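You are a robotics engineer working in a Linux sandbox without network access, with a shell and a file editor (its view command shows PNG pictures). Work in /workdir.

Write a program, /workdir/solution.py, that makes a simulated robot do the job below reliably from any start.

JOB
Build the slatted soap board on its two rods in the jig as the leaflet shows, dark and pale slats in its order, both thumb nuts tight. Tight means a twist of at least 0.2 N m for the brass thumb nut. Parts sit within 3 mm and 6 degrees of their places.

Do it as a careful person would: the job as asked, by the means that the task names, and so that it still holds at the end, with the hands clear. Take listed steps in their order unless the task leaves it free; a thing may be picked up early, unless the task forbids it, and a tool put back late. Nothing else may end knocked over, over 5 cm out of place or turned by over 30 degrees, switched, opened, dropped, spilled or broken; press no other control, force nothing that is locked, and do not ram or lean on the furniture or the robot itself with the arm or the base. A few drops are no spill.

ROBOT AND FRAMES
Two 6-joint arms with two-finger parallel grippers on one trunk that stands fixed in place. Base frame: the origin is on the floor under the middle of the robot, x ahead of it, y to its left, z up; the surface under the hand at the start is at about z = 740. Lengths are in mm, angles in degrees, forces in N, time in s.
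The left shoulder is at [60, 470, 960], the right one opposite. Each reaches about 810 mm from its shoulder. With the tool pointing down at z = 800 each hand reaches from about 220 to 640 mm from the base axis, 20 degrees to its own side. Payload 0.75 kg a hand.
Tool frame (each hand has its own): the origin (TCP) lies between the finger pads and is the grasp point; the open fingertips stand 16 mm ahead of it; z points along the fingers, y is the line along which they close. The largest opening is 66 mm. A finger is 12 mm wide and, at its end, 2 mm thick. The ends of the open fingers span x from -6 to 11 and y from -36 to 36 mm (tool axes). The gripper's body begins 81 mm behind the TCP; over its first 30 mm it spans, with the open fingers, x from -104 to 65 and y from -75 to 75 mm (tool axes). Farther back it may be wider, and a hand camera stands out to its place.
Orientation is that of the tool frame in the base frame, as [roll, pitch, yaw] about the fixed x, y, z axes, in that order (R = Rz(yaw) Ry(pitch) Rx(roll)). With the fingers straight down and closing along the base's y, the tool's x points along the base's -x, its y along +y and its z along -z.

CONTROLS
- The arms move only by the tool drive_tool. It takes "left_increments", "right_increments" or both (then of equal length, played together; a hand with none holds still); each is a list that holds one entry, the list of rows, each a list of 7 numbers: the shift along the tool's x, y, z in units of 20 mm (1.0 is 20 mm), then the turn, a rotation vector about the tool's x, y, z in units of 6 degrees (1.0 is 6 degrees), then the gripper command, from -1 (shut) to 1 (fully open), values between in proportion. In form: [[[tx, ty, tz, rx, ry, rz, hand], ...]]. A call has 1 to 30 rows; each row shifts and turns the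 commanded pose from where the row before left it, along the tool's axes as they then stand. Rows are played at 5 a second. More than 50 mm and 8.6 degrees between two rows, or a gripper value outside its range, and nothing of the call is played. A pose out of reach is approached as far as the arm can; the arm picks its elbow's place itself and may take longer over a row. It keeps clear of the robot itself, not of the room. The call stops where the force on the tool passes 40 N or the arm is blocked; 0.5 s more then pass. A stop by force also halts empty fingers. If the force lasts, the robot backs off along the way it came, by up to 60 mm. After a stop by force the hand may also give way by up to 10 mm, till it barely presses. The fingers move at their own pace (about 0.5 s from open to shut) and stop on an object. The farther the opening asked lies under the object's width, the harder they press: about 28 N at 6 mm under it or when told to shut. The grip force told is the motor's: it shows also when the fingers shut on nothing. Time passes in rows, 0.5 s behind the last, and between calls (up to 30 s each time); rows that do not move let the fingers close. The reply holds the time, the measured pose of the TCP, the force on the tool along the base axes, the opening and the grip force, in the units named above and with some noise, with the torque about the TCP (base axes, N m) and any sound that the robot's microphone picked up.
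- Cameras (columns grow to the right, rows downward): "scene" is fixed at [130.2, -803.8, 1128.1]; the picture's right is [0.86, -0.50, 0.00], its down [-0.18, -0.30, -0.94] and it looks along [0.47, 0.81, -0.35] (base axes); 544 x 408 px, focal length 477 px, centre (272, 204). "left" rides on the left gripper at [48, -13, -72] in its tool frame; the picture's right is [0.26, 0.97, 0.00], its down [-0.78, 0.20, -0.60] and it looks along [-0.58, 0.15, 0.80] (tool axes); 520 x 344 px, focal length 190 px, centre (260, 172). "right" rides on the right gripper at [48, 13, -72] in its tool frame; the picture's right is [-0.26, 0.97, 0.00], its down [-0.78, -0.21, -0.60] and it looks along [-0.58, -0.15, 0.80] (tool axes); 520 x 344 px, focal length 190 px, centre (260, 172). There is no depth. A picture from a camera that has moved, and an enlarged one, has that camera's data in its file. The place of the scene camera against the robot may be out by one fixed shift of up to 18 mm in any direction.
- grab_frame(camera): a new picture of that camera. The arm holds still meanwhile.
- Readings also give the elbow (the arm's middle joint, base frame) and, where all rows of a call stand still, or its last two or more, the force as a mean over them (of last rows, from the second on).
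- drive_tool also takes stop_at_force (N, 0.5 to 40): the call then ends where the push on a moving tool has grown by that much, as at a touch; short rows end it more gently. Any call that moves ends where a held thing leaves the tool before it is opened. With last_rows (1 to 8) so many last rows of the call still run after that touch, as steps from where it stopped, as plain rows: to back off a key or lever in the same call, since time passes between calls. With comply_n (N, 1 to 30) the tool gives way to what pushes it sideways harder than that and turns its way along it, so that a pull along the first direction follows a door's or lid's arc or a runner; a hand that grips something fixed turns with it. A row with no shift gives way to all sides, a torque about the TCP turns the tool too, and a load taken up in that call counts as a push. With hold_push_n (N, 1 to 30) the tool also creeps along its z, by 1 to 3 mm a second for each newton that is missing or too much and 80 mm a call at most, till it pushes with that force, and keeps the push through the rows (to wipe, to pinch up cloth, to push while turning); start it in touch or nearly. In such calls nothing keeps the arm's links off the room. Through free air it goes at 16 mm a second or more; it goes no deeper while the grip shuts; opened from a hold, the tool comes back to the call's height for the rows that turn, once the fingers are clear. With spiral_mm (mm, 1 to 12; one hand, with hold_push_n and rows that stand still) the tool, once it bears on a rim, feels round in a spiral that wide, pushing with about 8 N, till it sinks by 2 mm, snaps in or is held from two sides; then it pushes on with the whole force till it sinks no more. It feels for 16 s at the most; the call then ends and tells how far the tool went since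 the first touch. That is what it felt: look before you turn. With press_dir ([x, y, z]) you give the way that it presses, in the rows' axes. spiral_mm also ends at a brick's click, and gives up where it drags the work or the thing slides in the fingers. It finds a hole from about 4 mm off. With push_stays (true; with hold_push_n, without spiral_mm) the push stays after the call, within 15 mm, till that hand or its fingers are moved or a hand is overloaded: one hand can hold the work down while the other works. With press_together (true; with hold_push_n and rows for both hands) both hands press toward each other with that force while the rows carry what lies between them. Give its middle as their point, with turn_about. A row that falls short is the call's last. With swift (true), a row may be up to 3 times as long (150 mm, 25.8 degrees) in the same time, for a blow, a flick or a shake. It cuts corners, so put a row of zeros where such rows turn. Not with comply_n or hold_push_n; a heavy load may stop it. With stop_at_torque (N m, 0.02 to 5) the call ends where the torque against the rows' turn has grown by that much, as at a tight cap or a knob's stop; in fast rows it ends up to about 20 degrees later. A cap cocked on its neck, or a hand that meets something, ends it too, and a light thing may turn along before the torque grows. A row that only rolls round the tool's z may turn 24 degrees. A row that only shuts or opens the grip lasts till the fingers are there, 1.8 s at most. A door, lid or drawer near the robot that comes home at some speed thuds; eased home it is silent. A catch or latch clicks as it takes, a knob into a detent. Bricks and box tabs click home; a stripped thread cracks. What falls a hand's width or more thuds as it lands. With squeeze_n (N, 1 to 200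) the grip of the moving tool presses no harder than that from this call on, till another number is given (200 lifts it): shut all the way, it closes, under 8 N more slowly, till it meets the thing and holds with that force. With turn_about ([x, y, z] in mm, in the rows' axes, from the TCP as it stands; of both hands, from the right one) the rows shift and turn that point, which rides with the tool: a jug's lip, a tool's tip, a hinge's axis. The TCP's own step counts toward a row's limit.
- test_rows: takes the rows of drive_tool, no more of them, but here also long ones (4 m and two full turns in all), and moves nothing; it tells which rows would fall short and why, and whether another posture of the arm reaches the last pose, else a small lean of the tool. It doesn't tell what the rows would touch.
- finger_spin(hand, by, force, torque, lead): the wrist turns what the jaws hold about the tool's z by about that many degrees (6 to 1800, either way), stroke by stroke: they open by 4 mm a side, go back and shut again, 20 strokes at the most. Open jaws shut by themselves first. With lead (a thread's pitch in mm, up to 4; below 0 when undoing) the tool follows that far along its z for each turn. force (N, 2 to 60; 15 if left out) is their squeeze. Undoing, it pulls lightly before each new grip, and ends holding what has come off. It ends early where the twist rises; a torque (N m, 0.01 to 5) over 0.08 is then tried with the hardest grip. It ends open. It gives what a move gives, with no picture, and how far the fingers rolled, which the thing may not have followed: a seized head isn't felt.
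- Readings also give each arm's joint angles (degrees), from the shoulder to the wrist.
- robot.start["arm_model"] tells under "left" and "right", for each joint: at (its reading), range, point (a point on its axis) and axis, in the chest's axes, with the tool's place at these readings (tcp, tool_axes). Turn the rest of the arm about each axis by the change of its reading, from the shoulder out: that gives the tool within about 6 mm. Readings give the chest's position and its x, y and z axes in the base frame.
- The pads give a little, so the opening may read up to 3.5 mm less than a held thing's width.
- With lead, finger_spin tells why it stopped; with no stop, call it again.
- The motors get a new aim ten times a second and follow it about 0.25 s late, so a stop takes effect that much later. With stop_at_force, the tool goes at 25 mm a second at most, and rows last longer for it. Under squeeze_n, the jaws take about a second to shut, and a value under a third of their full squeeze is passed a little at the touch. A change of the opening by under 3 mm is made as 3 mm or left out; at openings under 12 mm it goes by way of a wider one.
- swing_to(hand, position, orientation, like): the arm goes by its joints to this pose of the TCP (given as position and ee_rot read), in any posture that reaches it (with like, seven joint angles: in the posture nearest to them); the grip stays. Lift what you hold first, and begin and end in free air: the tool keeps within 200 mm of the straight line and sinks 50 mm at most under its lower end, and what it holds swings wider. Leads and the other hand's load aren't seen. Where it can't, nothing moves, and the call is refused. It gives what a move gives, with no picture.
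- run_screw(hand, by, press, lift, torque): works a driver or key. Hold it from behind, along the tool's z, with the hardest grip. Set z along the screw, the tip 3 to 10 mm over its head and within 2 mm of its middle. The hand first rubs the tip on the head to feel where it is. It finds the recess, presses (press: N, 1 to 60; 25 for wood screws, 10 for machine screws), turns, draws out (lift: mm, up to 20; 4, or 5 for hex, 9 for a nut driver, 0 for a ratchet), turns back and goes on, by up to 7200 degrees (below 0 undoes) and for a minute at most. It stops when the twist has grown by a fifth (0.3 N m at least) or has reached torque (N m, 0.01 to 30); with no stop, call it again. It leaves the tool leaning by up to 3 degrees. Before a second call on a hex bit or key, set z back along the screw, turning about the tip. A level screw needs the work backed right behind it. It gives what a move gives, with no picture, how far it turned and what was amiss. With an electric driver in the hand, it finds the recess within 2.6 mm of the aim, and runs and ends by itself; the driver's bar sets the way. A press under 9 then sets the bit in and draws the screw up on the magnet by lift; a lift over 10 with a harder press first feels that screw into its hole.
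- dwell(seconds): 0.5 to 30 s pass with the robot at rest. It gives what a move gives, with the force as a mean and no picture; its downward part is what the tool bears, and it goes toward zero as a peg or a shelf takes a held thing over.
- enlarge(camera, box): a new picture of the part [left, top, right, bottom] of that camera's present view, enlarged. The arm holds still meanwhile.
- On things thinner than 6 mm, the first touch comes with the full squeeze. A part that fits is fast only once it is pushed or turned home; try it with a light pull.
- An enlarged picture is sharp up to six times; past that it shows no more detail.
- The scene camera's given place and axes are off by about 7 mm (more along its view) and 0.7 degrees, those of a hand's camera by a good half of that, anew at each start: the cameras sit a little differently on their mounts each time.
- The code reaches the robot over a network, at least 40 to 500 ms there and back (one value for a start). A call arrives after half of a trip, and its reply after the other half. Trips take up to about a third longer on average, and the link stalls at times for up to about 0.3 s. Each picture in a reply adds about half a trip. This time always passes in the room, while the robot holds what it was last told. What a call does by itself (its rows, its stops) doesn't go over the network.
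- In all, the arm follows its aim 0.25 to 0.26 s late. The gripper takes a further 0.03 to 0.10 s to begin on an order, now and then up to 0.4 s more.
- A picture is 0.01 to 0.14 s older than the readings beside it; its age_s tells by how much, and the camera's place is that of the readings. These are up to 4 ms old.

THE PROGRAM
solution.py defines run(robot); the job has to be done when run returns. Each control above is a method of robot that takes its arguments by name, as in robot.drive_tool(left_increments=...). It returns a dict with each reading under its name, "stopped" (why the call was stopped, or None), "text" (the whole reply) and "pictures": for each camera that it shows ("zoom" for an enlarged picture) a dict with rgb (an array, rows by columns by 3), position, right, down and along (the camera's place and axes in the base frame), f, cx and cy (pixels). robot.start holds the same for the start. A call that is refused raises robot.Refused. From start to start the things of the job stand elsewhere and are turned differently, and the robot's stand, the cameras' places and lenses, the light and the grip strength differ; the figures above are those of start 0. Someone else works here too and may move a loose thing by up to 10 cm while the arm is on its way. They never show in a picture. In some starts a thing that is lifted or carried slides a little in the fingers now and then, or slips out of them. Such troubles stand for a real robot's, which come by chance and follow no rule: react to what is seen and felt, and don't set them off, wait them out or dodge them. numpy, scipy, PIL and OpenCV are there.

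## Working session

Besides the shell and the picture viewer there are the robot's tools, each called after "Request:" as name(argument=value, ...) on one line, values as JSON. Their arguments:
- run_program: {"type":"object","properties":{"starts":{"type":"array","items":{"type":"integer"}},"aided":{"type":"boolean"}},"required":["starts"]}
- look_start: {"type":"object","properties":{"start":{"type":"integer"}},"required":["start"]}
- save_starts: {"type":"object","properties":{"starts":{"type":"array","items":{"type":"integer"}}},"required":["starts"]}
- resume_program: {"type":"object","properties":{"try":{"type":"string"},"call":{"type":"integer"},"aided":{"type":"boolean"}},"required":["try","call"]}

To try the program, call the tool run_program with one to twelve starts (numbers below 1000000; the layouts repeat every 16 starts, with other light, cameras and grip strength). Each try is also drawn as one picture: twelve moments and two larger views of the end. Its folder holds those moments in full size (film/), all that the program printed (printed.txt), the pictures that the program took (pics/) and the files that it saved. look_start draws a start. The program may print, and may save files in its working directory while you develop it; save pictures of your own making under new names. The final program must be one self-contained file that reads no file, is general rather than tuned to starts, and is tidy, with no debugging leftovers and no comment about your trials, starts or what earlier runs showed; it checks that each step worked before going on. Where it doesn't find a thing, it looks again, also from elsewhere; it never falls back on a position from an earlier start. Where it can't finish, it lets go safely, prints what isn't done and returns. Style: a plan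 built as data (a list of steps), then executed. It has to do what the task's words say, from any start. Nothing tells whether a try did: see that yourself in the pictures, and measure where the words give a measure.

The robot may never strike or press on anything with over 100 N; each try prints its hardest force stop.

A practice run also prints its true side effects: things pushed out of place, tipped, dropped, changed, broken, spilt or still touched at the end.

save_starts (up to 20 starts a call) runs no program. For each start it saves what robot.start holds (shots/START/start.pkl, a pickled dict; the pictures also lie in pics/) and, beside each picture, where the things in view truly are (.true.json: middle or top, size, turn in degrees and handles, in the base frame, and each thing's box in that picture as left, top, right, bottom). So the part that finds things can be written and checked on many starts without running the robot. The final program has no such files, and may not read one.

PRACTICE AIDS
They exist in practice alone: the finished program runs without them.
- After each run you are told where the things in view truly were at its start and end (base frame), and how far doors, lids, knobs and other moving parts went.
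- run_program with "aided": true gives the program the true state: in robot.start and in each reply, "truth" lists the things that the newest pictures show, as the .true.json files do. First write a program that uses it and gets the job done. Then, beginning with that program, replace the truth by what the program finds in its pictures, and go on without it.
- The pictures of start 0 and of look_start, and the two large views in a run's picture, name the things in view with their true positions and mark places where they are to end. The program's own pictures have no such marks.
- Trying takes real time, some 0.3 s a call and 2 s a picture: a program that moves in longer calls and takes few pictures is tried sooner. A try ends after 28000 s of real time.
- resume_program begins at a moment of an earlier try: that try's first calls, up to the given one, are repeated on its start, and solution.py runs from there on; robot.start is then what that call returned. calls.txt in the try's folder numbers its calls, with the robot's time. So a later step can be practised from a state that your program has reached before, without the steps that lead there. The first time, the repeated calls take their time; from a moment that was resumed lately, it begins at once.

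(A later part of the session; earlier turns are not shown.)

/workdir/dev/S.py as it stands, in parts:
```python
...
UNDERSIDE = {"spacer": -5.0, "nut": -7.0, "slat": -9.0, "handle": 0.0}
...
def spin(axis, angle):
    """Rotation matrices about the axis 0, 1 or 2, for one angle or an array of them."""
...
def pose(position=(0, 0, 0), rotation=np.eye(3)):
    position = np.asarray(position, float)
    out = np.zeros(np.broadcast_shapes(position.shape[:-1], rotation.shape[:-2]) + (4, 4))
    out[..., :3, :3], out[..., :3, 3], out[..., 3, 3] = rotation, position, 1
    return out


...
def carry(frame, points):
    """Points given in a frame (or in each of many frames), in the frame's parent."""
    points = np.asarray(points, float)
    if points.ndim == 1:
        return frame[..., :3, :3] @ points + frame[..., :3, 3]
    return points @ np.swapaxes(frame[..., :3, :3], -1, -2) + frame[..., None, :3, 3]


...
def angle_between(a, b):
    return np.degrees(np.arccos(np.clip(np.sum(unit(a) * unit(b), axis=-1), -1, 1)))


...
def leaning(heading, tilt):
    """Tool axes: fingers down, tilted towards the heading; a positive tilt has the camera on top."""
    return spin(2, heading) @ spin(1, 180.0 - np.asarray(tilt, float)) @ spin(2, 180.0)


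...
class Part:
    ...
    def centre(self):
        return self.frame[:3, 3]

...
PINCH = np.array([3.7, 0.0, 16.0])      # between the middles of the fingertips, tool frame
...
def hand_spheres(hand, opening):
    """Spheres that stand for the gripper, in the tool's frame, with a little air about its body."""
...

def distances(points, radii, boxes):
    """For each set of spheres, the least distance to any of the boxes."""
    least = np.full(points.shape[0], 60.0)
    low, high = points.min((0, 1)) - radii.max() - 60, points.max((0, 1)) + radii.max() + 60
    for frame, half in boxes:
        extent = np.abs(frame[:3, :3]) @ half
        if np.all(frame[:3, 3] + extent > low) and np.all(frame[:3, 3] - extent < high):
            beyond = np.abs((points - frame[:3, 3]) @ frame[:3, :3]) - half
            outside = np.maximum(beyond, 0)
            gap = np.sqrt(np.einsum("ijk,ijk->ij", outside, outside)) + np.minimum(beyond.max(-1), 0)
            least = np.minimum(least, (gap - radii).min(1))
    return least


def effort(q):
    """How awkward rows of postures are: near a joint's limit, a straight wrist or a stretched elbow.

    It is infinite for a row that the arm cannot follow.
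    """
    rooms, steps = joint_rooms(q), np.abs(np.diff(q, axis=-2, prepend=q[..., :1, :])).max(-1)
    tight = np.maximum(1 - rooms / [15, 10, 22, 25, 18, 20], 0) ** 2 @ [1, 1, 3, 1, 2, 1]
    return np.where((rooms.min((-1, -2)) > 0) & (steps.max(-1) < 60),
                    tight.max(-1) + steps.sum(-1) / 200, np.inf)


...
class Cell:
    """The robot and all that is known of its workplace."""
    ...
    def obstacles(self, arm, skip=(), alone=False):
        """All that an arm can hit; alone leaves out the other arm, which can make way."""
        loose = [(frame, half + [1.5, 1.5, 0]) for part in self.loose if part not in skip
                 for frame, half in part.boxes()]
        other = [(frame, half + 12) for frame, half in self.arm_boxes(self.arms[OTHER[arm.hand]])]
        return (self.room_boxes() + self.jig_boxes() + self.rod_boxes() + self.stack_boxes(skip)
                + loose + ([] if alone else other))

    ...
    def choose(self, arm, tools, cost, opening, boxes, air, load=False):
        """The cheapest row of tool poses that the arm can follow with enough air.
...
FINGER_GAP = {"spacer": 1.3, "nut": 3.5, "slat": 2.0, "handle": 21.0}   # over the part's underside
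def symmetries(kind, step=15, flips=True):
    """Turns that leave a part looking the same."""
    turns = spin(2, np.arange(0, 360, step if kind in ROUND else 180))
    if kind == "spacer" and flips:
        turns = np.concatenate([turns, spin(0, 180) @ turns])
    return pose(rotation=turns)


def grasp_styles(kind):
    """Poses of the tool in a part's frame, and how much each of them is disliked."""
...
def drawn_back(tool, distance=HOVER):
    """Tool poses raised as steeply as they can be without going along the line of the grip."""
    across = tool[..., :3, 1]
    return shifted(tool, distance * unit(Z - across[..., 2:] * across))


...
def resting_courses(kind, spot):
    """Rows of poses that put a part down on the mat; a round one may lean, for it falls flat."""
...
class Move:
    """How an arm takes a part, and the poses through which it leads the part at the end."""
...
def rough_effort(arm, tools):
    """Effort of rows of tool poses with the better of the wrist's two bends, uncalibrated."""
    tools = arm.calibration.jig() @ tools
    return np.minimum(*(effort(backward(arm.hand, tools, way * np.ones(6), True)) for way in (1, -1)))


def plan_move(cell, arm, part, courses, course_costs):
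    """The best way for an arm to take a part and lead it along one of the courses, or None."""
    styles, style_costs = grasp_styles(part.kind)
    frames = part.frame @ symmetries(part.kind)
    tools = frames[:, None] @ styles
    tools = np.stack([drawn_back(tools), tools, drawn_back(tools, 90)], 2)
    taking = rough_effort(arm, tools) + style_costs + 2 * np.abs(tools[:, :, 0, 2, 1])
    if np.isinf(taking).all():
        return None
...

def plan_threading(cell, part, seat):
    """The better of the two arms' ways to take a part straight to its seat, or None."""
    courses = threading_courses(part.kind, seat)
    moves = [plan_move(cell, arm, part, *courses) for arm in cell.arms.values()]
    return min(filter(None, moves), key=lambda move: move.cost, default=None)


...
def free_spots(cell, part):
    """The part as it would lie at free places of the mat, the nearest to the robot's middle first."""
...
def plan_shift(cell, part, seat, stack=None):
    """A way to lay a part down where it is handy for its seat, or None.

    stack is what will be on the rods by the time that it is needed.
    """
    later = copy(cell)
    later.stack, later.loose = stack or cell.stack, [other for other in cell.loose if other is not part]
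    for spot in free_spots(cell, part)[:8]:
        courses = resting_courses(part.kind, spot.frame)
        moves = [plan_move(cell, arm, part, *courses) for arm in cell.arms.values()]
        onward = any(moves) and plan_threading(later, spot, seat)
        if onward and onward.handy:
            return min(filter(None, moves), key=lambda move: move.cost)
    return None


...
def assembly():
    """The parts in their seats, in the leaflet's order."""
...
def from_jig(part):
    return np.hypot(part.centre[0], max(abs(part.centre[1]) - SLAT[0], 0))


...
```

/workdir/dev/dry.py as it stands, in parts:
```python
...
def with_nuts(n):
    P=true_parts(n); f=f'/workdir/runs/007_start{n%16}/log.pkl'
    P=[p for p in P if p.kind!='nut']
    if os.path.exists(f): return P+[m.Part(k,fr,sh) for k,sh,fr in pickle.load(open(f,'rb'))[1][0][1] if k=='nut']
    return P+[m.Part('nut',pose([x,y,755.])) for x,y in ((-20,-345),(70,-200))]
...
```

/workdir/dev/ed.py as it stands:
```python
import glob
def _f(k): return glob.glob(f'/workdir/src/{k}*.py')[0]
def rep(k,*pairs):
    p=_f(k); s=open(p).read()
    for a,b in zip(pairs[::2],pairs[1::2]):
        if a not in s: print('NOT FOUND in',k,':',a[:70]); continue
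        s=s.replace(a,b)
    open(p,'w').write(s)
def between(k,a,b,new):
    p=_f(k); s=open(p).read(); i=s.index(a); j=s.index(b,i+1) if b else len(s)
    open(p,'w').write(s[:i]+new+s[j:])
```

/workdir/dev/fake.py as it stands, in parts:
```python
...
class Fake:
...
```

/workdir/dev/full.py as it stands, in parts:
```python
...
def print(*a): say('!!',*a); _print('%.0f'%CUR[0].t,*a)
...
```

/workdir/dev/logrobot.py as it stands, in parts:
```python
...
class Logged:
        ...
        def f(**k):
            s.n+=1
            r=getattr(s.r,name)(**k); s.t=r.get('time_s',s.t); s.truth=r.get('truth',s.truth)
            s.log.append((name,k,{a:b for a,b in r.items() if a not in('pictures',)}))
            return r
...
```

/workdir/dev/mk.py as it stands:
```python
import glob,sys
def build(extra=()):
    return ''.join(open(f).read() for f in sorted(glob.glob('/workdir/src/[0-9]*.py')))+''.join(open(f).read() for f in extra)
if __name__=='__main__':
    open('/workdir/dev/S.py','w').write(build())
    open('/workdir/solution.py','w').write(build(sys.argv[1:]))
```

```bash
cd /workdir/dev; cat /tmp/dry/log0.txt | grep -v -e settle -e grip -e rests -e 'close fit' -e held -e CK | cut -c1-160
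```

```text
0 #0 STEP 0 find the parts
35 #17 survey [5, 1, 2, 10] [('sp', 38, -83, 753), ('sp', 103, -332, 753), ('slp', -30, 293, 757), ('sp', -114, -308, 753), ('sp', 119, -140, 753), ('sld', -30,
35 #17 STEP 1 move aside what the stack would shut in
35 #17 STEP 2 put a spacer on the right rod at 771 mm
35 #17 take spacer right [ -27. -190.  753.] tilt 38 cost 0.3
61 #33 STEP 3 put a spacer on the left rod at 771 mm
61 #33 take spacer right [100. -28. 753.] tilt 38 cost 0.3
89 #49 STEP 4 put a pale slat on both rods at 785 mm
89 #49 take slat left [-30. 293. 757.] tilt 40 cost 0.5
128 #76 STEP 5 put a spacer on the right rod at 799 mm
128 #76 take spacer right [ 119. -140.  753.] tilt 38 cost 0.2
152 #92 STEP 6 put a spacer on the left rod at 799 mm
152 #92 take spacer right [  49. -273.  753.] tilt 38 cost 0.2
179 #109 STEP 7 put a dark slat on both rods at 813 mm
179 #109 take slat left [-30. 185. 757.] tilt 40 cost 0.3
221 #137 STEP 8 put a spacer on the right rod at 827 mm
221 #137 take spacer right [ 123. -245.  753.] tilt 38 cost 0.2
244 #153 STEP 9 put a spacer on the left rod at 827 mm
244 #153 take spacer right [  12. -299.  753.] tilt 38 cost 0.2
271 #170 STEP 10 put a dark slat on both rods at 841 mm
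271 #170 take slat left [-30. 239. 757.] tilt 40 cost 0.3
311 #197 STEP 11 put a spacer on the right rod at 855 mm
311 #197 take spacer right [-199. -102.  749.] tilt 38 cost 0.2
336 #213 STEP 12 put a spacer on the left rod at 855 mm
336 #213 take spacer right [-114. -308.  753.] tilt 38 cost 0.2
371 #231 STEP 13 put a pale slat on both rods at 869 mm
371 #231 take slat left [-30. 347. 757.] tilt 40 cost 0.4
408 #258 STEP 14 put a spacer on the right rod at 883 mm
408 #258 take spacer right [ 103. -332.  753.] tilt 38 cost 0.2
439 #275 STEP 15 put a spacer on the left rod at 883 mm
439 #275 !! put a spacer on the left rod at 883 mm: no spacer is to be had
467 #290 survey [1, 1, 2, 1] [('sp', 38, -83, 753), ('sld', 43, 448, 749), ('ha', -107, -27, 748), ('nu', -30, -298, 754), ('nu', -187, -310, 757)]
467 #290 !! put a spacer on the left rod at 883 mm: no spacer is to be had
492 #305 survey [1, 1, 2, 1] [('sp', 38, -83, 753), ('sld', 43, 448, 749), ('ha', -107, -27, 748), ('nu', -30, -298, 754), ('nu', -187, -310, 757)]
492 #305 !! put a spacer on the left rod at 883 mm: no spacer is to be had
516 #320 survey [1, 1, 2, 1] [('sp', 38, -83, 753), ('sld', 43, 448, 749), ('ha', -107, -27, 748), ('nu', -30, -298, 754), ('nu', -187, -310, 757)]
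516 #320 !! put a spacer on the left rod at 883 mm: no spacer is to be had
540 #335 survey [1, 1, 2, 1] [('sp', 38, -83, 753), ('sld', 43, 448, 749), ('ha', -107, -27, 748), ('nu', -30, -298, 754), ('nu', -187, -310, 757)]
540 #335 !! put a spacer on the left rod at 883 mm: no spacer is to be had
564 #350 survey [1, 1, 2, 1] [('sp', 38, -83, 753), ('sld', 43, 448, 749), ('ha', -107, -27, 748), ('nu', -30, -298, 754), ('nu', -187, -310, 757)]
564 #350 !! put a spacer on the left rod at 883 mm: no spacer is to be had
588 #365 survey [1, 1, 2, 1] [('sp', 38, -83, 753), ('sld', 43, 448, 749), ('ha', -107, -27, 748), ('nu', -30, -298, 754), ('nu', -187, -310, 757)]
588 #365 !! put a spacer on the left rod at 883 mm: no spacer is to be had
592 #366 !! Not done: put a spacer on the left rod at 883 mm; put a dark slat on both rods at 897 mm; put a handle on both rods at 906 mm; put a thumb nut on th
```

```bash
cd /workdir/dev; cat feas.py; cat > p3.py <<'E'
from ed import *
between('70','def plan_move(','def plan_threading(','''def hand_gaps(hand, tools, opening, boxes):
    """Least distance from the boxes of the bare hand in each pose."""
    spheres = hand_spheres(hand, opening)
    return distances(carry(tools, spheres[:, :3]), spheres[:, 3], boxes)


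def grasps(cell, arm, part):
    """Feasible grasps of a part: its turned frames, the styles' numbers, costs and openings."""
    styles, style_costs = grasp_styles(part.kind)
    frames = part.frame @ symmetries(part.kind)
    tools = frames[:, None] @ styles
    tools = np.stack([tools, drawn_back(tools), drawn_back(tools, 90)], 2)
    costs = rough_effort(arm, tools[:, :, [1, 0, 2]]) + style_costs + 2 * np.abs(tools[:, :, 0, 2, 1])
    k, j = np.nonzero(np.isfinite(costs))
    boxes, found = cell.obstacles(arm, [part], alone=True), []
    for air, above in ((14, 12), (8, 4)):
        clear = np.arange(len(k))
        for stage, gap in enumerate((0.5, above, above)):
            clear = clear[hand_gaps(arm.hand, tools[k[clear], j[clear], stage], part.width + air, boxes) > gap]
        found += [(frames[k[n]], j[n], costs[k[n], j[n]] + (14 - air) / 6, part.width + air) for n in clear]
        k, j = np.delete(k, clear), np.delete(j, clear)
    return found


def plan_move(cell, arm, part, courses, course_costs, options=None):
    """The best way for an arm to take a part and lead it along one of the courses, or None."""
    options = grasps(cell, arm, part) if options is None else options
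    styles, boxes = grasp_styles(part.kind)[0], cell.obstacles(arm, [part], alone=True)
    leaving = {j: rough_effort(arm, courses @ styles[j]) + course_costs for j in {j for _, j, *_ in options}}
    ends, best = {}, None
    for frame, j, cost, opening in sorted(options, key=lambda option: option[2] + leaving[option[1]].min()):
        if not cost + leaving[j].min() < (best.cost - 0.3 if best else np.inf):
            break
        if j not in ends:
            ends[j] = cell.choose(arm, courses @ styles[j], course_costs, part.width + 8, boxes, 1.5)
        if ends[j] and (best is None or cost + leaving[j][ends[j][0]] < best.cost):
            tool = frame @ styles[j]
            start = cell.choose(arm, np.array([[drawn_back(tool), tool]]), [0.0], opening, boxes, 0.0)
            if start:
                best = Move(arm, part, frame, styles[j], opening, start[1], courses[ends[j][0]], ends[j][1],
                            cost + leaving[j][ends[j][0]])
    return best


''')
rep('70','''    for spot in free_spots(cell, part)[:8]:
        courses = resting_courses(part.kind, spot.frame)
        moves = [plan_move(cell, arm, part, *courses) for arm in cell.arms.values()]
''','''    options = {arm: grasps(cell, arm, part) for arm in cell.arms.values()}
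    for spot in free_spots(cell, part)[:8]:
        courses = resting_courses(part.kind, spot.frame)
        moves = [plan_move(cell, arm, part, *courses, options[arm]) for arm in options]
''')
between('50','def distances(','def effort(','''def distances(points, radii, boxes, far=30.0):
    """For each set of spheres, the least distance to any of the boxes, if it is not far."""
    least = np.full(len(points), far)
    if not len(points):
        return least
    low, high = (points - radii[:, None]).min(0) - far, (points + radii[:, None]).max(0) + far
    for frame, half in boxes:
        extent = np.abs(frame[:3, :3]) @ half
        near = np.all((frame[:3, 3] + extent > low) & (frame[:3, 3] - extent < high), 1)
        if near.any():
            x, y, z = np.moveaxis(np.abs((points[:, near] - frame[:3, 3]) @ frame[:3, :3]) - half, -1, 0)
            gap = (np.sqrt(sum(np.maximum(beyond, 0) ** 2 for beyond in (x, y, z)))
                   + np.minimum(np.maximum(np.maximum(x, y), z), 0))
            least = np.minimum(least, (gap - radii[near]).min(1))
    return least


''')
E
python3 p3.py; python3 mk.py logrobot.py full.py; cat > f2.py <<'E'
from dry import *
n=int(sys.argv[1]); F=Fake(n); R=m.Logged(F); c=m.Cell(R); c.loose=with_nuts(n)
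seats=m.assembly()
for p in c.loose:
    if m.from_jig(p)<90:
        print(p.kind,p.centre.round())
        for h,a in c.arms.items():
            t=time.time(); G=m.grasps(c,a,p); st=m.grasp_styles(p.kind)[0]
            print(' ',h,len(G),'%.1fs'%(time.time()-t),[(round(np.degrees(np.arcsin(st[j][0,2]))),(f@st[j])[:3,2].round(2).tolist(),round(co,1),o) for f,j,co,o in sorted(G,key=lambda g:g[2])[:4]])
        s=[s for s in seats if s.kind==p.kind]
        t=time.time(); mv=m.plan_threading(c,p,s[0].frame); print('  direct',mv and (mv.arm.hand,mv.cost,mv.handy,mv.style[0,2]),'%.1fs'%(time.time()-t))
        t=time.time(); mv=m.plan_shift(c,p,s[-1].frame); print('  shift',mv and (mv.arm.hand,mv.cost,mv.course[-1][:3,3]),'%.1fs'%(time.time()-t))
E
python3 f2.py 0
```

```text
import sys,time
from dry import *
np.set_printoptions(precision=1,suppress=True,linewidth=170)
def desc(mv):
    if mv is None: return '-'
    t=np.degrees(np.arctan2(mv.style[0,2],-mv.style[2,2])); h=lambda f:np.degrees(np.arctan2(f[1,0],f[0,0]))
    return f'{mv.arm.hand[0].upper()}{t:.0f}/{mv.cost:.0f}'
def seats():
    z=766.; out=[]
    for sh in ('pale','dark','dark','pale','dark'):
        out+=[('spacer','',pose([0,y,z+5])) for y in (-95,95)]+[('slat',sh,pose([0,0,z+19],spin(2,90)))]; z+=28
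    return out+[('handle','',pose([0,0,z],spin(2,90)))]+[('nut','',pose([0,y,z+10.5])) for y in (-95,95)]
for n in map(int,sys.argv[1:]):
    c=m.Cell(Fake(n)); c.loose=true_parts(n); t0=time.time(); out=[]
    import os
    f=f'../runs/007_start{n}/log.pkl'
    if os.path.exists(f): c.loose=[p for p in c.loose if p.kind!='nut']+[m.Part(k,fr,sh) for k,sh,fr in pickle.load(open(f,'rb'))[1][0][1] if k=='nut']
    for kind,sh,seat in seats():
        cand=sorted([p for p in c.loose if p.kind==kind and p.shade==sh],key=lambda p:np.linalg.norm(p.centre-seat[:3,3]))
        if not cand: out.append(kind+'?'); continue
        for p in cand:
            mv=m.plan_threading(c,p,seat)
            if mv: break
        if mv: 
            out.append(desc(mv)+(f'd{mv.course[-1][2,3]-seat[2,3]:.0f}' if kind!='nut' else 's%.0f'%(6*angle_between(mv.course[0][:3,0],mv.course[1][:3,0]))))
        else:
            for p in cand:
                mv=m.plan_shift(c,p,seat)
                if mv: break
            out.append('SHIFT'+desc(mv)+str(p.centre[:2])+'t%.0f'%angle_between(p.frame[:3,2],Z))
        c.loose.remove(p); c.stack.append(m.Part(kind,seat))
        if kind=='slat': out.append('|')
    print(n,' '.join(out),'%.0fs'%(time.time()-t0),flush=True)
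spacer [ 38. -83. 753.]
  left 0 0.0s []
  right 2 0.2s [(2, [-0.03, 0.0, -1.0], np.float64(6.2), 28.0), (2, [-0.03, 0.0, -1.0], np.float64(8.8), 28.0)]
  direct ('right', np.float64(12.271278831041418), np.False_, np.float64(0.03489949670250114)) 0.2s
  shift ('right', np.float64(6.317984660064666), array([-160.,  105.,  755.])) 0.5s
slat [-30. 185. 757.]
  left 136 0.0s [(36, [0.59, 0.0, -0.81], np.float64(0.1), 38.0), (32, [0.53, 0.0, -0.85], np.float64(0.1), 38.0), (40, [0.64, 0.0, -0.77], np.float64(0.1), 38.0), (28, [0.47, 0.0, -0.88], np.float64(0.2), 38.0)]
  right 0 0.0s []
  direct ('left', np.float64(0.38838186576956646), True, np.float64(0.6427876096865395)) 0.1s
  shift ('left', np.float64(0.1223238177362836), array([-35., 180., 759.])) 0.2s
spacer [ -27. -190.  753.]
  left 0 0.0s []
  right 775 0.2s [(38, [-0.16, 0.59, -0.79], np.float64(0.1), 34.0), (38, [-0.31, 0.53, -0.79], np.float64(0.1), 34.0), (38, [0.0, 0.62, -0.79], np.float64(0.1), 34.0), (38, [0.16, 0.59, -0.79], np.float64(0.1), 34.0)]
  direct ('right', np.float64(0.3177154072663255), np.True_, np.float64(0.6156614753256584)) 0.2s
  shift ('right', np.float64(0.1607267196215416), array([-160.,  105.,  755.])) 0.5s
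```

```bash
cd /workdir/dev; cat > f2.py <<'E'
from dry import *
for n in map(int,sys.argv[1:]):
  F=Fake(n); R=m.Logged(F); c=m.Cell(R); c.loose=with_nuts(n)
  seats=m.assembly()
  for p in c.loose:
    G={h:m.grasps(c,a,p) for h,a in c.arms.items()}; st=m.grasp_styles(p.kind)[0]
    A=sorted(G['left']+G['right'],key=lambda g:g[2])
    if len(A)<60 or A[0][2]>1.5:
        print(n,p.kind,p.centre.round(),'lean %.0f'%angle_between(p.frame[:3,2],Z),len(A),[(round(np.degrees(np.arcsin(st[j][0,2]))),(f@st[j])[:2,2].round(2).tolist(),float(round(co,1)),o) for f,j,co,o in A[:2]],flush=True)
E
python3 f2.py $(seq 0 15)
```

```text
0 spacer [ 38. -83. 753.] lean 0 2 [(2, [-0.03, 0.0], 6.2, 28.0), (2, [-0.03, 0.0], 8.8, 28.0)]
1 slat [-30. 401. 757.] lean 0 184 [(8, [-0.14, 0.0], 1.6, 38.0), (8, [0.14, 0.0], 1.6, 38.0)]
1 spacer [ 40.  -7. 753.] lean 0 27 [(-30, [0.5, -0.0], 3.1, 28.0), (-26, [0.44, -0.0], 3.4, 28.0)]
2 spacer [ 74. -48. 753.] lean 0 67 [(22, [0.37, 0.0], 2.4, 28.0), (22, [0.19, 0.32], 2.4, 28.0)]
3 slat [-30. 347. 757.] lean 0 183 [(8, [-0.14, 0.0], 1.5, 38.0), (8, [0.14, 0.0], 1.7, 38.0)]
4 spacer [ 136. -176.  750.] lean 43 33 [(62, [0.33, 0.0], 3.3, 34.0), (58, [0.26, 0.0], 3.5, 28.0)]
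4 spacer [ 41.  23. 753.] lean 0 20 [(-2, [0.03, -0.0], 4.2, 34.0), (-2, [-0.03, 0.0], 4.5, 34.0)]
5 slat [-30. 401. 757.] lean 0 184 [(8, [-0.14, 0.0], 1.6, 38.0), (8, [0.14, 0.0], 1.7, 38.0)]
6 spacer [ 138. -351.  749.] lean 34 66 [(58, [0.4, -0.06], 2.8, 34.0), (62, [0.46, -0.07], 3.3, 34.0)]
7 spacer [ 137. -153.  749.] lean 34 37 [(54, [0.34, 0.0], 1.6, 34.0), (58, [0.41, 0.0], 2.1, 34.0)]
7 slat [-28. 414. 757.] lean 0 84 [(48, [0.72, -0.17], 1.5, 38.0), (44, [0.68, -0.16], 1.6, 38.0)]
7 spacer [-202.  -87.  749.] lean 90 47 [(42, [0.74, 0.0], 0.2, 34.0), (46, [0.69, 0.0], 0.5, 34.0)]
7 nut [ 139. -303.  752.] lean 39 109 [(54, [0.24, -0.24], 1.9, 40.0), (50, [0.16, 0.16], 2.0, 40.0)]
7 nut [ 43.  54. 753.] lean 0 0 []
8 spacer [  88. -122.  753.] lean 0 44 [(38, [0.31, 0.53], 0.2, 34.0), (42, [0.33, 0.58], 0.3, 34.0)]
8 spacer [ 71.  23. 753.] lean 0 13 [(42, [0.65, 0.17], 2.0, 28.0), (-42, [0.58, 0.33], 2.7, 34.0)]
8 nut [ 129. -192.  754.] lean 31 52 [(62, [0.5, -0.15], 3.8, 40.0), (54, [0.37, 0.5], 3.8, 34.0)]
9 spacer [136. -80. 750.] lean 35 22 [(-66, [0.52, -0.0], 3.5, 34.0), (-66, [0.49, 0.24], 3.8, 34.0)]
9 spacer [ 54.  53. 753.] lean 0 30 [(38, [0.0, 0.62], 2.0, 28.0), (-38, [0.53, 0.31], 2.7, 28.0)]
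10 spacer [ 45.   4. 753.] lean 0 20 [(-38, [0.62, -0.0], 3.2, 28.0), (-38, [0.62, -0.0], 3.3, 28.0)]
10 slat [-30. 293. 757.] lean 0 182 [(8, [0.14, 0.0], 1.6, 38.0), (12, [0.21, 0.0], 1.7, 38.0)]
10 spacer [ 143. -215.  749.] lean 90 21 [(38, [0.79, 0.0], 0.3, 34.0), (42, [0.74, 0.0], 0.5, 34.0)]
10 nut [-200.  -66.  751.] lean 74 88 [(58, [0.28, 0.05], 2.3, 40.0), (62, [0.21, 0.04], 3.1, 40.0)]
11 slat [-30. 293. 757.] lean 0 183 [(8, [0.14, 0.0], 1.6, 38.0), (12, [0.21, 0.0], 1.7, 38.0)]
11 spacer [ 42. -71. 753.] lean 0 0 []
11 spacer [-202.  -27.  749.] lean 90 45 [(54, [-0.59, -0.0], 2.9, 34.0), (58, [-0.53, -0.0], 3.0, 34.0)]
12 slat [-30. 347. 757.] lean 0 183 [(8, [-0.14, 0.0], 1.5, 38.0), (8, [0.14, 0.0], 1.6, 38.0)]
13 spacer [ 135. -132.  750.] lean 43 38 [(58, [0.26, 0.0], 3.4, 28.0), (-74, [0.52, -0.0], 4.0, 34.0)]
13 slat [ 34. 278. 757.] lean 0 26 [(-8, [0.14, 0.0], 6.5, 32.0), (-28, [0.47, 0.01], 6.9, 38.0)]
13 slat [-77. 424. 756.] lean 10 57 [(12, [-0.24, 0.12], 1.4, 38.0), (16, [-0.31, 0.1], 1.6, 38.0)]
13 spacer [135. -29. 750.] lean 39 5 [(-70, [0.49, 0.24], 4.4, 34.0), (-70, [0.49, 0.24], 6.9, 34.0)]
13 slat [-30. 347. 757.] lean 0 188 [(8, [-0.14, 0.0], 1.5, 38.0), (8, [0.14, 0.0], 1.7, 38.0)]
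13 slat [-30. 239. 757.] lean 0 57 [(16, [0.28, 0.0], 0.8, 38.0), (20, [0.34, 0.0], 0.9, 38.0)]
14 spacer [ 89.  54. 753.] lean 0 45 [(30, [0.5, 0.0], 1.6, 28.0), (38, [-0.0, -0.62], 1.7, 28.0)]
14 slat [-30. 293. 757.] lean 0 184 [(8, [0.14, 0.0], 1.7, 38.0), (4, [0.07, 0.0], 1.8, 38.0)]
14 spacer [ 135. -134.  750.] lean 43 23 [(62, [0.3, 0.23], 3.8, 34.0), (-74, [0.52, -0.0], 4.0, 34.0)]
14 spacer [-199. -261.  749.] lean 90 14 [(54, [-0.59, -0.0], 1.8, 34.0), (58, [-0.53, -0.0], 2.5, 34.0)]
14 spacer [116. -52. 753.] lean 0 51 [(30, [0.25, 0.43], 0.9, 34.0), (38, [0.44, 0.44], 1.0, 34.0)]
15 spacer [141. -94. 749.] lean 90 4 [(58, [0.53, 0.0], 2.1, 34.0), (62, [0.47, 0.0], 4.1, 28.0)]
15 slat [-30. 347. 757.] lean 0 175 [(8, [-0.14, 0.0], 1.5, 38.0), (8, [0.14, 0.0], 1.6, 38.0)]
```

```bash
cd /workdir/dev; cat > f3.py <<'E'
from dry import *
np.set_printoptions(precision=1,suppress=True,linewidth=170)
rng=np.random.default_rng(0)
for n,xy in ((0,(38,-83)),(1,(40,-7)),(4,(41,23)),(7,(43,54)),(10,(45,4)),(11,(42,-71)),(9,(54,53))):
  F=Fake(n); R=m.Logged(F); c=m.Cell(R); c.loose=with_nuts(n)
  p=min(c.loose,key=lambda p:np.linalg.norm(p.centre[:2]-xy)); N=40000
  for h,a in c.arms.items():
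    hd=rng.uniform(0,360,N); tilt=rng.uniform(-55,55,N); rise=rng.uniform(0,4,N); more=rng.uniform(0,3,N); roll=rng.uniform(-8,8,N)*(rng.random(N)<.5)
    s=np.sin(np.radians(tilt)); z=m.UNDERSIDE[p.kind]+m.FINGER_GAP[p.kind]+rise+4.75*abs(s)
    T=pose(p.centre,spin(2,hd))@pose(np.column_stack([4.4*s+more*np.sign(s),0*s,z]),spin(0,roll)@leaning(0,tilt))@pose(-PINCH)
    ok=np.isfinite(m.rough_effort(a,T[:,None])); idx=np.flatnonzero(ok); B=c.obstacles(a,[p],alone=True)
    g=m.hand_gaps(h,T[idx],p.width+8,B); idx=idx[g>0]; g=g[g>0]
    up=np.min([m.hand_gaps(h,m.drawn_back(T[idx],d),p.width+8,B) for d in (10,30)],0) if len(idx) else g
    up90=m.hand_gaps(h,m.drawn_back(T[idx],90),p.width+8,B)
    g2=np.minimum(g,up); print(n,p.kind,xy,h,len(idx),(g2>.5).sum(),(g2>1.5).sum(),((g2>1.5)&(up90>4)).sum())
    for i in np.argsort(-g2)[:3]:
        k=idx[i]; print('     gap %.1f up %.1f %.1f head %.0f tilt %.0f rise %.1f more %.1f roll %.0f'%(g[i],up[i],up90[i],hd[k],tilt[k],rise[k],more[k],roll[k]),'effort %.1f'%m.rough_effort(a,T[k][None,None])[0])
E
python3 f3.py
```

```text
0 spacer (38, -83) left 0 0 0 0
0 spacer (38, -83) right 142 95 29 27
     gap 4.0 up 4.0 8.6 head 182 tilt -1 rise 3.3 more 2.5 roll -0 effort 0.3
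     gap 3.8 up 3.8 7.0 head 180 tilt -1 rise 3.9 more 0.9 roll 0 effort 0.3
     gap 3.6 up 5.4 6.4 head 175 tilt -2 rise 2.7 more 2.9 roll 1 effort 0.2
1 spacer (40, -7) left 0 0 0 0
1 spacer (40, -7) right 1585 1223 669 665
     gap 5.3 up 8.2 30.0 head 185 tilt -2 rise 4.0 more 2.3 roll 0 effort 0.7
     gap 5.3 up 9.1 28.8 head 182 tilt -7 rise 4.0 more 1.7 roll 0 effort 0.1
     gap 5.2 up 8.8 30.0 head 180 tilt -3 rise 3.9 more 1.2 roll -0 effort 0.4
4 spacer (41, 23) left 0 0 0 0
4 spacer (41, 23) right 1155 887 502 501
     gap 5.3 up 8.0 24.7 head 190 tilt -0 rise 4.0 more 2.6 roll 0 effort 0.5
     gap 5.2 up 7.6 30.0 head 181 tilt 1 rise 3.9 more 0.5 roll -0 effort 0.6
     gap 5.2 up 9.1 30.0 head 174 tilt -4 rise 3.9 more 2.3 roll 0 effort 0.1
7 nut (43, 54) left 0 0 0 0
7 nut (43, 54) right 35 10 0 0
     gap 1.3 up 1.3 10.0 head 189 tilt -44 rise 2.5 more 2.2 roll -4 effort 0.0
     gap 1.3 up 3.0 12.4 head 188 tilt -45 rise 3.0 more 2.4 roll -8 effort 0.1
     gap 1.2 up 7.0 26.4 head 211 tilt -34 rise 4.0 more 2.3 roll -7 effort 0.0
10 spacer (45, 4) left 449 317 146 145
     gap 5.0 up 7.9 14.1 head 180 tilt -36 rise 3.9 more 1.5 roll 0 effort 0.7
     gap 4.5 up 7.1 12.7 head 178 tilt -31 rise 3.1 more 0.3 roll 0 effort 0.9
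     gap 4.4 up 7.7 13.1 head 180 tilt -36 rise 3.1 more 2.4 roll -0 effort 0.7
10 spacer (45, 4) right 648 485 248 235
     gap 5.1 up 8.8 15.2 head 181 tilt -33 rise 3.8 more 2.0 roll 0 effort 1.0
     gap 5.0 up 9.1 15.9 head 181 tilt -37 rise 4.0 more 2.2 roll -0 effort 0.7
     gap 4.9 up 9.8 16.7 head 188 tilt -28 rise 3.6 more 1.6 roll 0 effort 0.9
11 spacer (42, -71) left 0 0 0 0
11 spacer (42, -71) right 53 37 18 15
     gap 4.4 up 5.4 8.0 head 185 tilt -7 rise 3.7 more 1.8 roll 0 effort 1.2
     gap 3.9 up 3.9 8.6 head 189 tilt -7 rise 3.1 more 2.1 roll -0 effort 1.1
     gap 3.0 up 4.3 7.6 head 187 tilt -8 rise 3.9 more 1.8 roll 0 effort 0.9
9 spacer (54, 53) left 60 45 12 11
     gap 2.9 up 4.9 9.1 head 92 tilt -51 rise 3.9 more 2.1 roll 6 effort 0.9
     gap 2.7 up 5.7 8.2 head 86 tilt -48 rise 3.8 more 2.6 roll -0 effort 0.9
     gap 2.2 up 2.4 7.0 head 98 tilt -52 rise 3.8 more 0.0 roll 7 effort 0.4
9 spacer (54, 53) right 1309 1066 581 575
     gap 4.4 up 7.0 19.9 head 216 tilt -34 rise 3.8 more 0.5 roll -2 effort 0.0
     gap 4.2 up 4.7 15.0 head 215 tilt -36 rise 4.0 more 2.6 roll -0 effort 0.0
     gap 4.1 up 6.1 20.3 head 224 tilt -29 rise 3.5 more 1.7 roll -1 effort 0.2
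```

```bash
cd /workdir; wc -l src/*; ls dev runs; cat src/10_base.py
```

```text
  217 src/10_base.py
  237 src/20_vision.py
  178 src/30_calibration.py
  304 src/40_parts.py
  261 src/50_arm.py
  224 src/60_cell.py
  209 src/70_plans.py
  281 src/80_skills.py
  143 src/90_job.py
 2054 total
dev:
D5.pkl
S.py
band.py
base0.py
cmdlog.py
col.py
dry.py
e1.py
e2.py
e3.py
e4.py
e5.py
e6.py
ed.py
ef.py
ef2.py
f2.py
f3.py
fake.py
feas.py
fing.py
fit5.pkl
full.py
g.py
kf.py
kin0.py
lib0.py
logrobot.py
m.png
mk.py
ov.py
p1.py
p2.py
p3.py
pics.py
q1.py
q2.py
q3.py
sz.py
t1.py
t2.py
t3.py
t4.py
t5.py
t6.py
tcal.py
tdet.py
top.py
u.py

runs:
002_start0
003_start3
004_start4
005_start0
005_start11
005_start6
005_start8
006_start0
006_start6
006_start9
007_start0
007_start10
007_start11
007_start15
007_start4
007_start6
007_start7
007_start8
008_start3
009_start0
009_start11
009_start8
010_start0
010_start11
011_start0
012_start0
013_start0
015_start0
"""Builds the slatted soap board on the two rods of its jig.

Lengths are in mm and angles in degrees.  Poses are 4 x 4 matrices in the jig's frame: its origin
lies on the floor under the middle of the jig, x points away from the robot and y along the jig.
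The arms are calibrated while they work, from the edges of the mat and the jig in every picture.
"""
from contextlib import suppress
from copy import copy
from dataclasses import dataclass
from itertools import chain, groupby, product, repeat

import cv2
import numpy as np
from scipy.spatial.transform import Rotation

# ---------------------------------------------------------------------------------------------
# Sizes of the workplace and the parts

TABLE_Z, MAT_Z, TABLE_FRONT = 740.0, 748.0, -230.0
MAT_LOW, MAT_HIGH = np.array([-190.0, -360.0]), np.array([130.0, 420.0])
RAIL = (28.0, 110.0)                    # half width and half length over both rails
STOP = (20.0, 130.3, 142.3)             # end stops: half width, inner and outer face
JIG_TOP = MAT_Z + 14.0
ROD_Y = {"right": -95.0, "left": 95.0}
ROD_RADIUS, ROD_TOP = 3.0, 915.0
SLAT = np.array([130.0, 12.0, 9.0])     # half sizes
HOLE_AT, HOLE_RADIUS = 95.0, 3.85
ROUND = {"spacer": (10.0, 5.0), "nut": (13.0, 7.0)}      # radius and half height
NUT_FACE, NUT_COLLAR = 12.55, 4.0       # radius of a nut's flat top, height of its collar
PITCH = 1.5
HANDLE_HALF_WIDTH, HANDLE_THICK = 9.0, 3.0
HANDLE_LINE = np.array([[-107, 3], [-57, 3], [-38, 31], [38, 31], [57, 3], [107, 3.0]])
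HALF_WIDTH = {"spacer": 10.0, "nut": 13.0, "slat": 12.0, "handle": 9.0}
UNDERSIDE = {"spacer": -5.0, "nut": -7.0, "slat": -9.0, "handle": 0.0}
HEIGHT = {"spacer": 10.0, "nut": 14.0, "slat": 18.0, "handle": 3.0}      # at the holes
LEAFLET_FRONT = 158.0                   # it leans back from no nearer than this
STAND_FRONT, STAND_TOP = 180.0, 835.0   # the robot's own stand, base frame
X, Y, Z = np.eye(3)
OTHER = {"left": "right", "right": "left"}


class Trouble(Exception):
    """A step went wrong and may be tried again."""


# ---------------------------------------------------------------------------------------------
# Geometry


def turn(vector):
    """Rotation matrix of a rotation vector."""
    return cv2.Rodrigues(np.radians(np.asarray(vector, float)))[0]


def turn_of(matrix):
    """Rotation vector of a rotation matrix."""
    return Rotation.from_matrix(matrix).as_rotvec(degrees=True)


def spin(axis, angle):
    """Rotation matrices about the axis 0, 1 or 2, for one angle or an array of them."""
    angle = np.radians(angle)
    i, j = (axis + 1) % 3, (axis + 2) % 3
    out = np.zeros(np.shape(angle) + (3, 3))
    out[..., axis, axis] = 1
    out[..., i, i] = out[..., j, j] = np.cos(angle)
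    out[..., j, i], out[..., i, j] = np.sin(angle), -np.sin(angle)
    return out


def pose(position=(0, 0, 0), rotation=np.eye(3)):
    position = np.asarray(position, float)
    out = np.zeros(np.broadcast_shapes(position.shape[:-1], rotation.shape[:-2]) + (4, 4))
    out[..., :3, :3], out[..., :3, 3], out[..., 3, 3] = rotation, position, 1
    return out


def inverse(frame):
    return np.linalg.inv(frame)


def carry(frame, points):
    """Points given in a frame (or in each of many frames), in the frame's parent."""
    points = np.asarray(points, float)
    if points.ndim == 1:
        return frame[..., :3, :3] @ points + frame[..., :3, 3]
    return points @ np.swapaxes(frame[..., :3, :3], -1, -2) + frame[..., None, :3, 3]


def shifted(frame, offset):
    out = frame.copy()
    out[..., :3, 3] += offset
    return out


def nudged(frame, step):
    """The frame shifted by step[:3] and turned about its own origin by step[3:]."""
    return pose(frame[:3, 3] + step[:3], turn(step[3:]) @ frame[:3, :3])


def unit(vector):
    return vector / np.maximum(np.linalg.norm(vector, axis=-1, keepdims=True), 1e-9)


def angle_between(a, b):
    return np.degrees(np.arccos(np.clip(np.sum(unit(a) * unit(b), axis=-1), -1, 1)))


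def combinations(*values):
    """All combinations of the values, one array for each list of them."""
    return np.array(list(product(*values)), float).T


def leaning(heading, tilt):
    """Tool axes: fingers down, tilted towards the heading; a positive tilt has the camera on top."""
    return spin(2, heading) @ spin(1, 180.0 - np.asarray(tilt, float)) @ spin(2, 180.0)


# ---------------------------------------------------------------------------------------------
# Kinematics, in the base frame

UPPER_ARM, ELBOW_OFFSET, FOREARM, WRIST = 305.85, 11.227, 300.0, 200.0
SHOULDER = {"left": np.array([60.0, 470.0, 960.3]), "right": np.array([60.0, -470.0, 960.3])}
JOINT_SIGN = {"left": np.array([-1, 1, 1, -1, 1, -1]), "right": np.ones(6)}
JOINT_LOW = np.array([-120.0, -60.0, 20.0, -168.0, -98.0, -168.0])
JOINT_HIGH = np.array([120.0, 66.0, 165.0, 168.0, 98.0, 168.0])


def linkage(hand, q):
    """A point on each joint's axis, the axes and the tool's pose, for one posture or many."""
    q = np.asarray(q, float)
    base = spin(2, q[..., 0])
    upper = base @ spin(1, q[..., 1] + ELBOW_OFFSET)
    fore = base @ spin(1, q[..., 1] + q[..., 2])
    rolled = fore @ spin(2, q[..., 3])
    tool = rolled @ spin(1, q[..., 4]) @ spin(2, q[..., 5])
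    elbow = SHOULDER[hand] + UPPER_ARM * upper[..., 2]
    wrist = elbow + FOREARM * fore[..., 2]
    shoulder = np.broadcast_to(SHOULDER[hand], elbow.shape)
    points = np.stack([shoulder, shoulder, elbow, wrist, wrist, wrist], -2)
    axes = np.stack([base[..., 2], base[..., 1], base[..., 1], fore[..., 2], rolled[..., 1],
                     tool[..., 2]], -2)
    return points, axes, pose(wrist + WRIST * tool[..., 2], tool)


def forward(hand, q):
    return linkage(hand, q)[2]


def backward(hand, tool, near, alike=False):
    """Joint angles for tool poses; NaN where a pose is out of reach.

    The wrist is bent the way that is nearer to the given posture or, with alike, as in it.
    """
    wrist = tool[..., :3, 3] - WRIST * tool[..., :3, 2] - SHOULDER[hand]
    cosine = (np.sum(wrist ** 2, -1) - UPPER_ARM ** 2 - FOREARM ** 2) / (2 * UPPER_ARM * FOREARM)
    bend = np.arccos(np.where(np.abs(cosine) < 1, cosine, np.nan))
    lift = (np.arctan2(np.hypot(wrist[..., 0], wrist[..., 1]), wrist[..., 2])
            - np.arctan2(FOREARM * np.sin(bend), UPPER_ARM + FOREARM * np.cos(bend)))
    heading = np.degrees(np.arctan2(wrist[..., 1], wrist[..., 0]))
    lift, bend = np.degrees(lift) - ELBOW_OFFSET, np.degrees(bend) + ELBOW_OFFSET
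    rest = np.swapaxes(spin(2, heading) @ spin(1, lift + bend), -1, -2) @ tool[..., :3, :3]
    one, other = (np.stack([
        heading, lift, bend, np.degrees(np.arctan2(way * rest[..., 1, 2], way * rest[..., 0, 2])),
        way * np.degrees(np.arccos(np.clip(rest[..., 2, 2], -1, 1))),
        np.degrees(np.arctan2(way * rest[..., 2, 1], -way * rest[..., 2, 0]))], -1) for way in (1, -1))
    far = [np.abs(q - near)[..., 3:].max(-1) + 12 * np.maximum(np.abs(q[..., [3, 5]]).max(-1) - 155, 0)
           for q in (one, other)]
    return np.where(near[..., 4:5] > 0 if alike else (far[0] <= far[1])[..., None], one, other)


def joint_rooms(q):
    """Degrees left to each joint's limit, and to a wrist that is too straight to steer."""
    room = np.minimum(q - JOINT_LOW, JOINT_HIGH - q)
    room[..., 4] = np.minimum(room[..., 4], np.abs(q[..., 4]) - 12)
    return np.nan_to_num(room, nan=-99.0)


def jacobian(hand, q, point):
    """Shift of a point on the hand and turn of the hand for one degree of each joint."""
    points, axes, _ = linkage(hand, q)
    return np.vstack([np.radians(np.cross(axes, point - points)).T, axes.T])


def gravity_torque(hand, q):
    """Rough torque of the arm's own weight on each joint, N m."""
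    points, axes, tool = linkage(hand, q)
    shoulder, elbow, wrist = (points[..., i, :] for i in (1, 2, 3))
    links = ((0.80, 0.32 * shoulder + 0.68 * elbow, 2), (0.75, 0.4 * elbow + 0.6 * wrist, 3),
             (0.75, carry(tool, [-10, 0, -100]), 6))
    torque = 0.0
    for mass, centre, joints in links:
        moment = np.cross(centre[..., None, :] - points, -9.81e-3 * mass * Z)
        torque = torque + np.sum(moment * axes, -1) * (np.arange(6) < joints)
    return torque


def read_tool(hand, reply):
    rotation = Rotation.from_euler("xyz", reply[hand + "_ee_rot"], degrees=True).as_matrix()
    return pose(reply[hand + "_position"], rotation)


def refine_joints(hand, q, tool, angle_noise, joint_noise):
    """Joint angles that agree with the rounded reading q and with a read pose of the tool."""
    for _ in range(2):
        model = forward(hand, q)
        weight = np.r_[[1 / 0.07] * 3, [1 / angle_noise] * 3]
        error = np.r_[tool[:3, 3] - model[:3, 3], turn_of(tool[:3, :3] @ model[:3, :3].T)]
        matrix = np.vstack([jacobian(hand, q, model[:3, 3]) * weight[:, None],
                            np.eye(6) / joint_noise])
        q = q + np.linalg.lstsq(matrix, np.r_[error * weight, np.zeros(6)], rcond=None)[0]
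    return q


def read_joints(hand, reply):
    q = np.array(reply[hand + "_joint angles"], float)[[0, 1, 3, 4, 5, 6]] * JOINT_SIGN[hand]
    return refine_joints(hand, q, read_tool(hand, reply), 0.04, 0.1)
```

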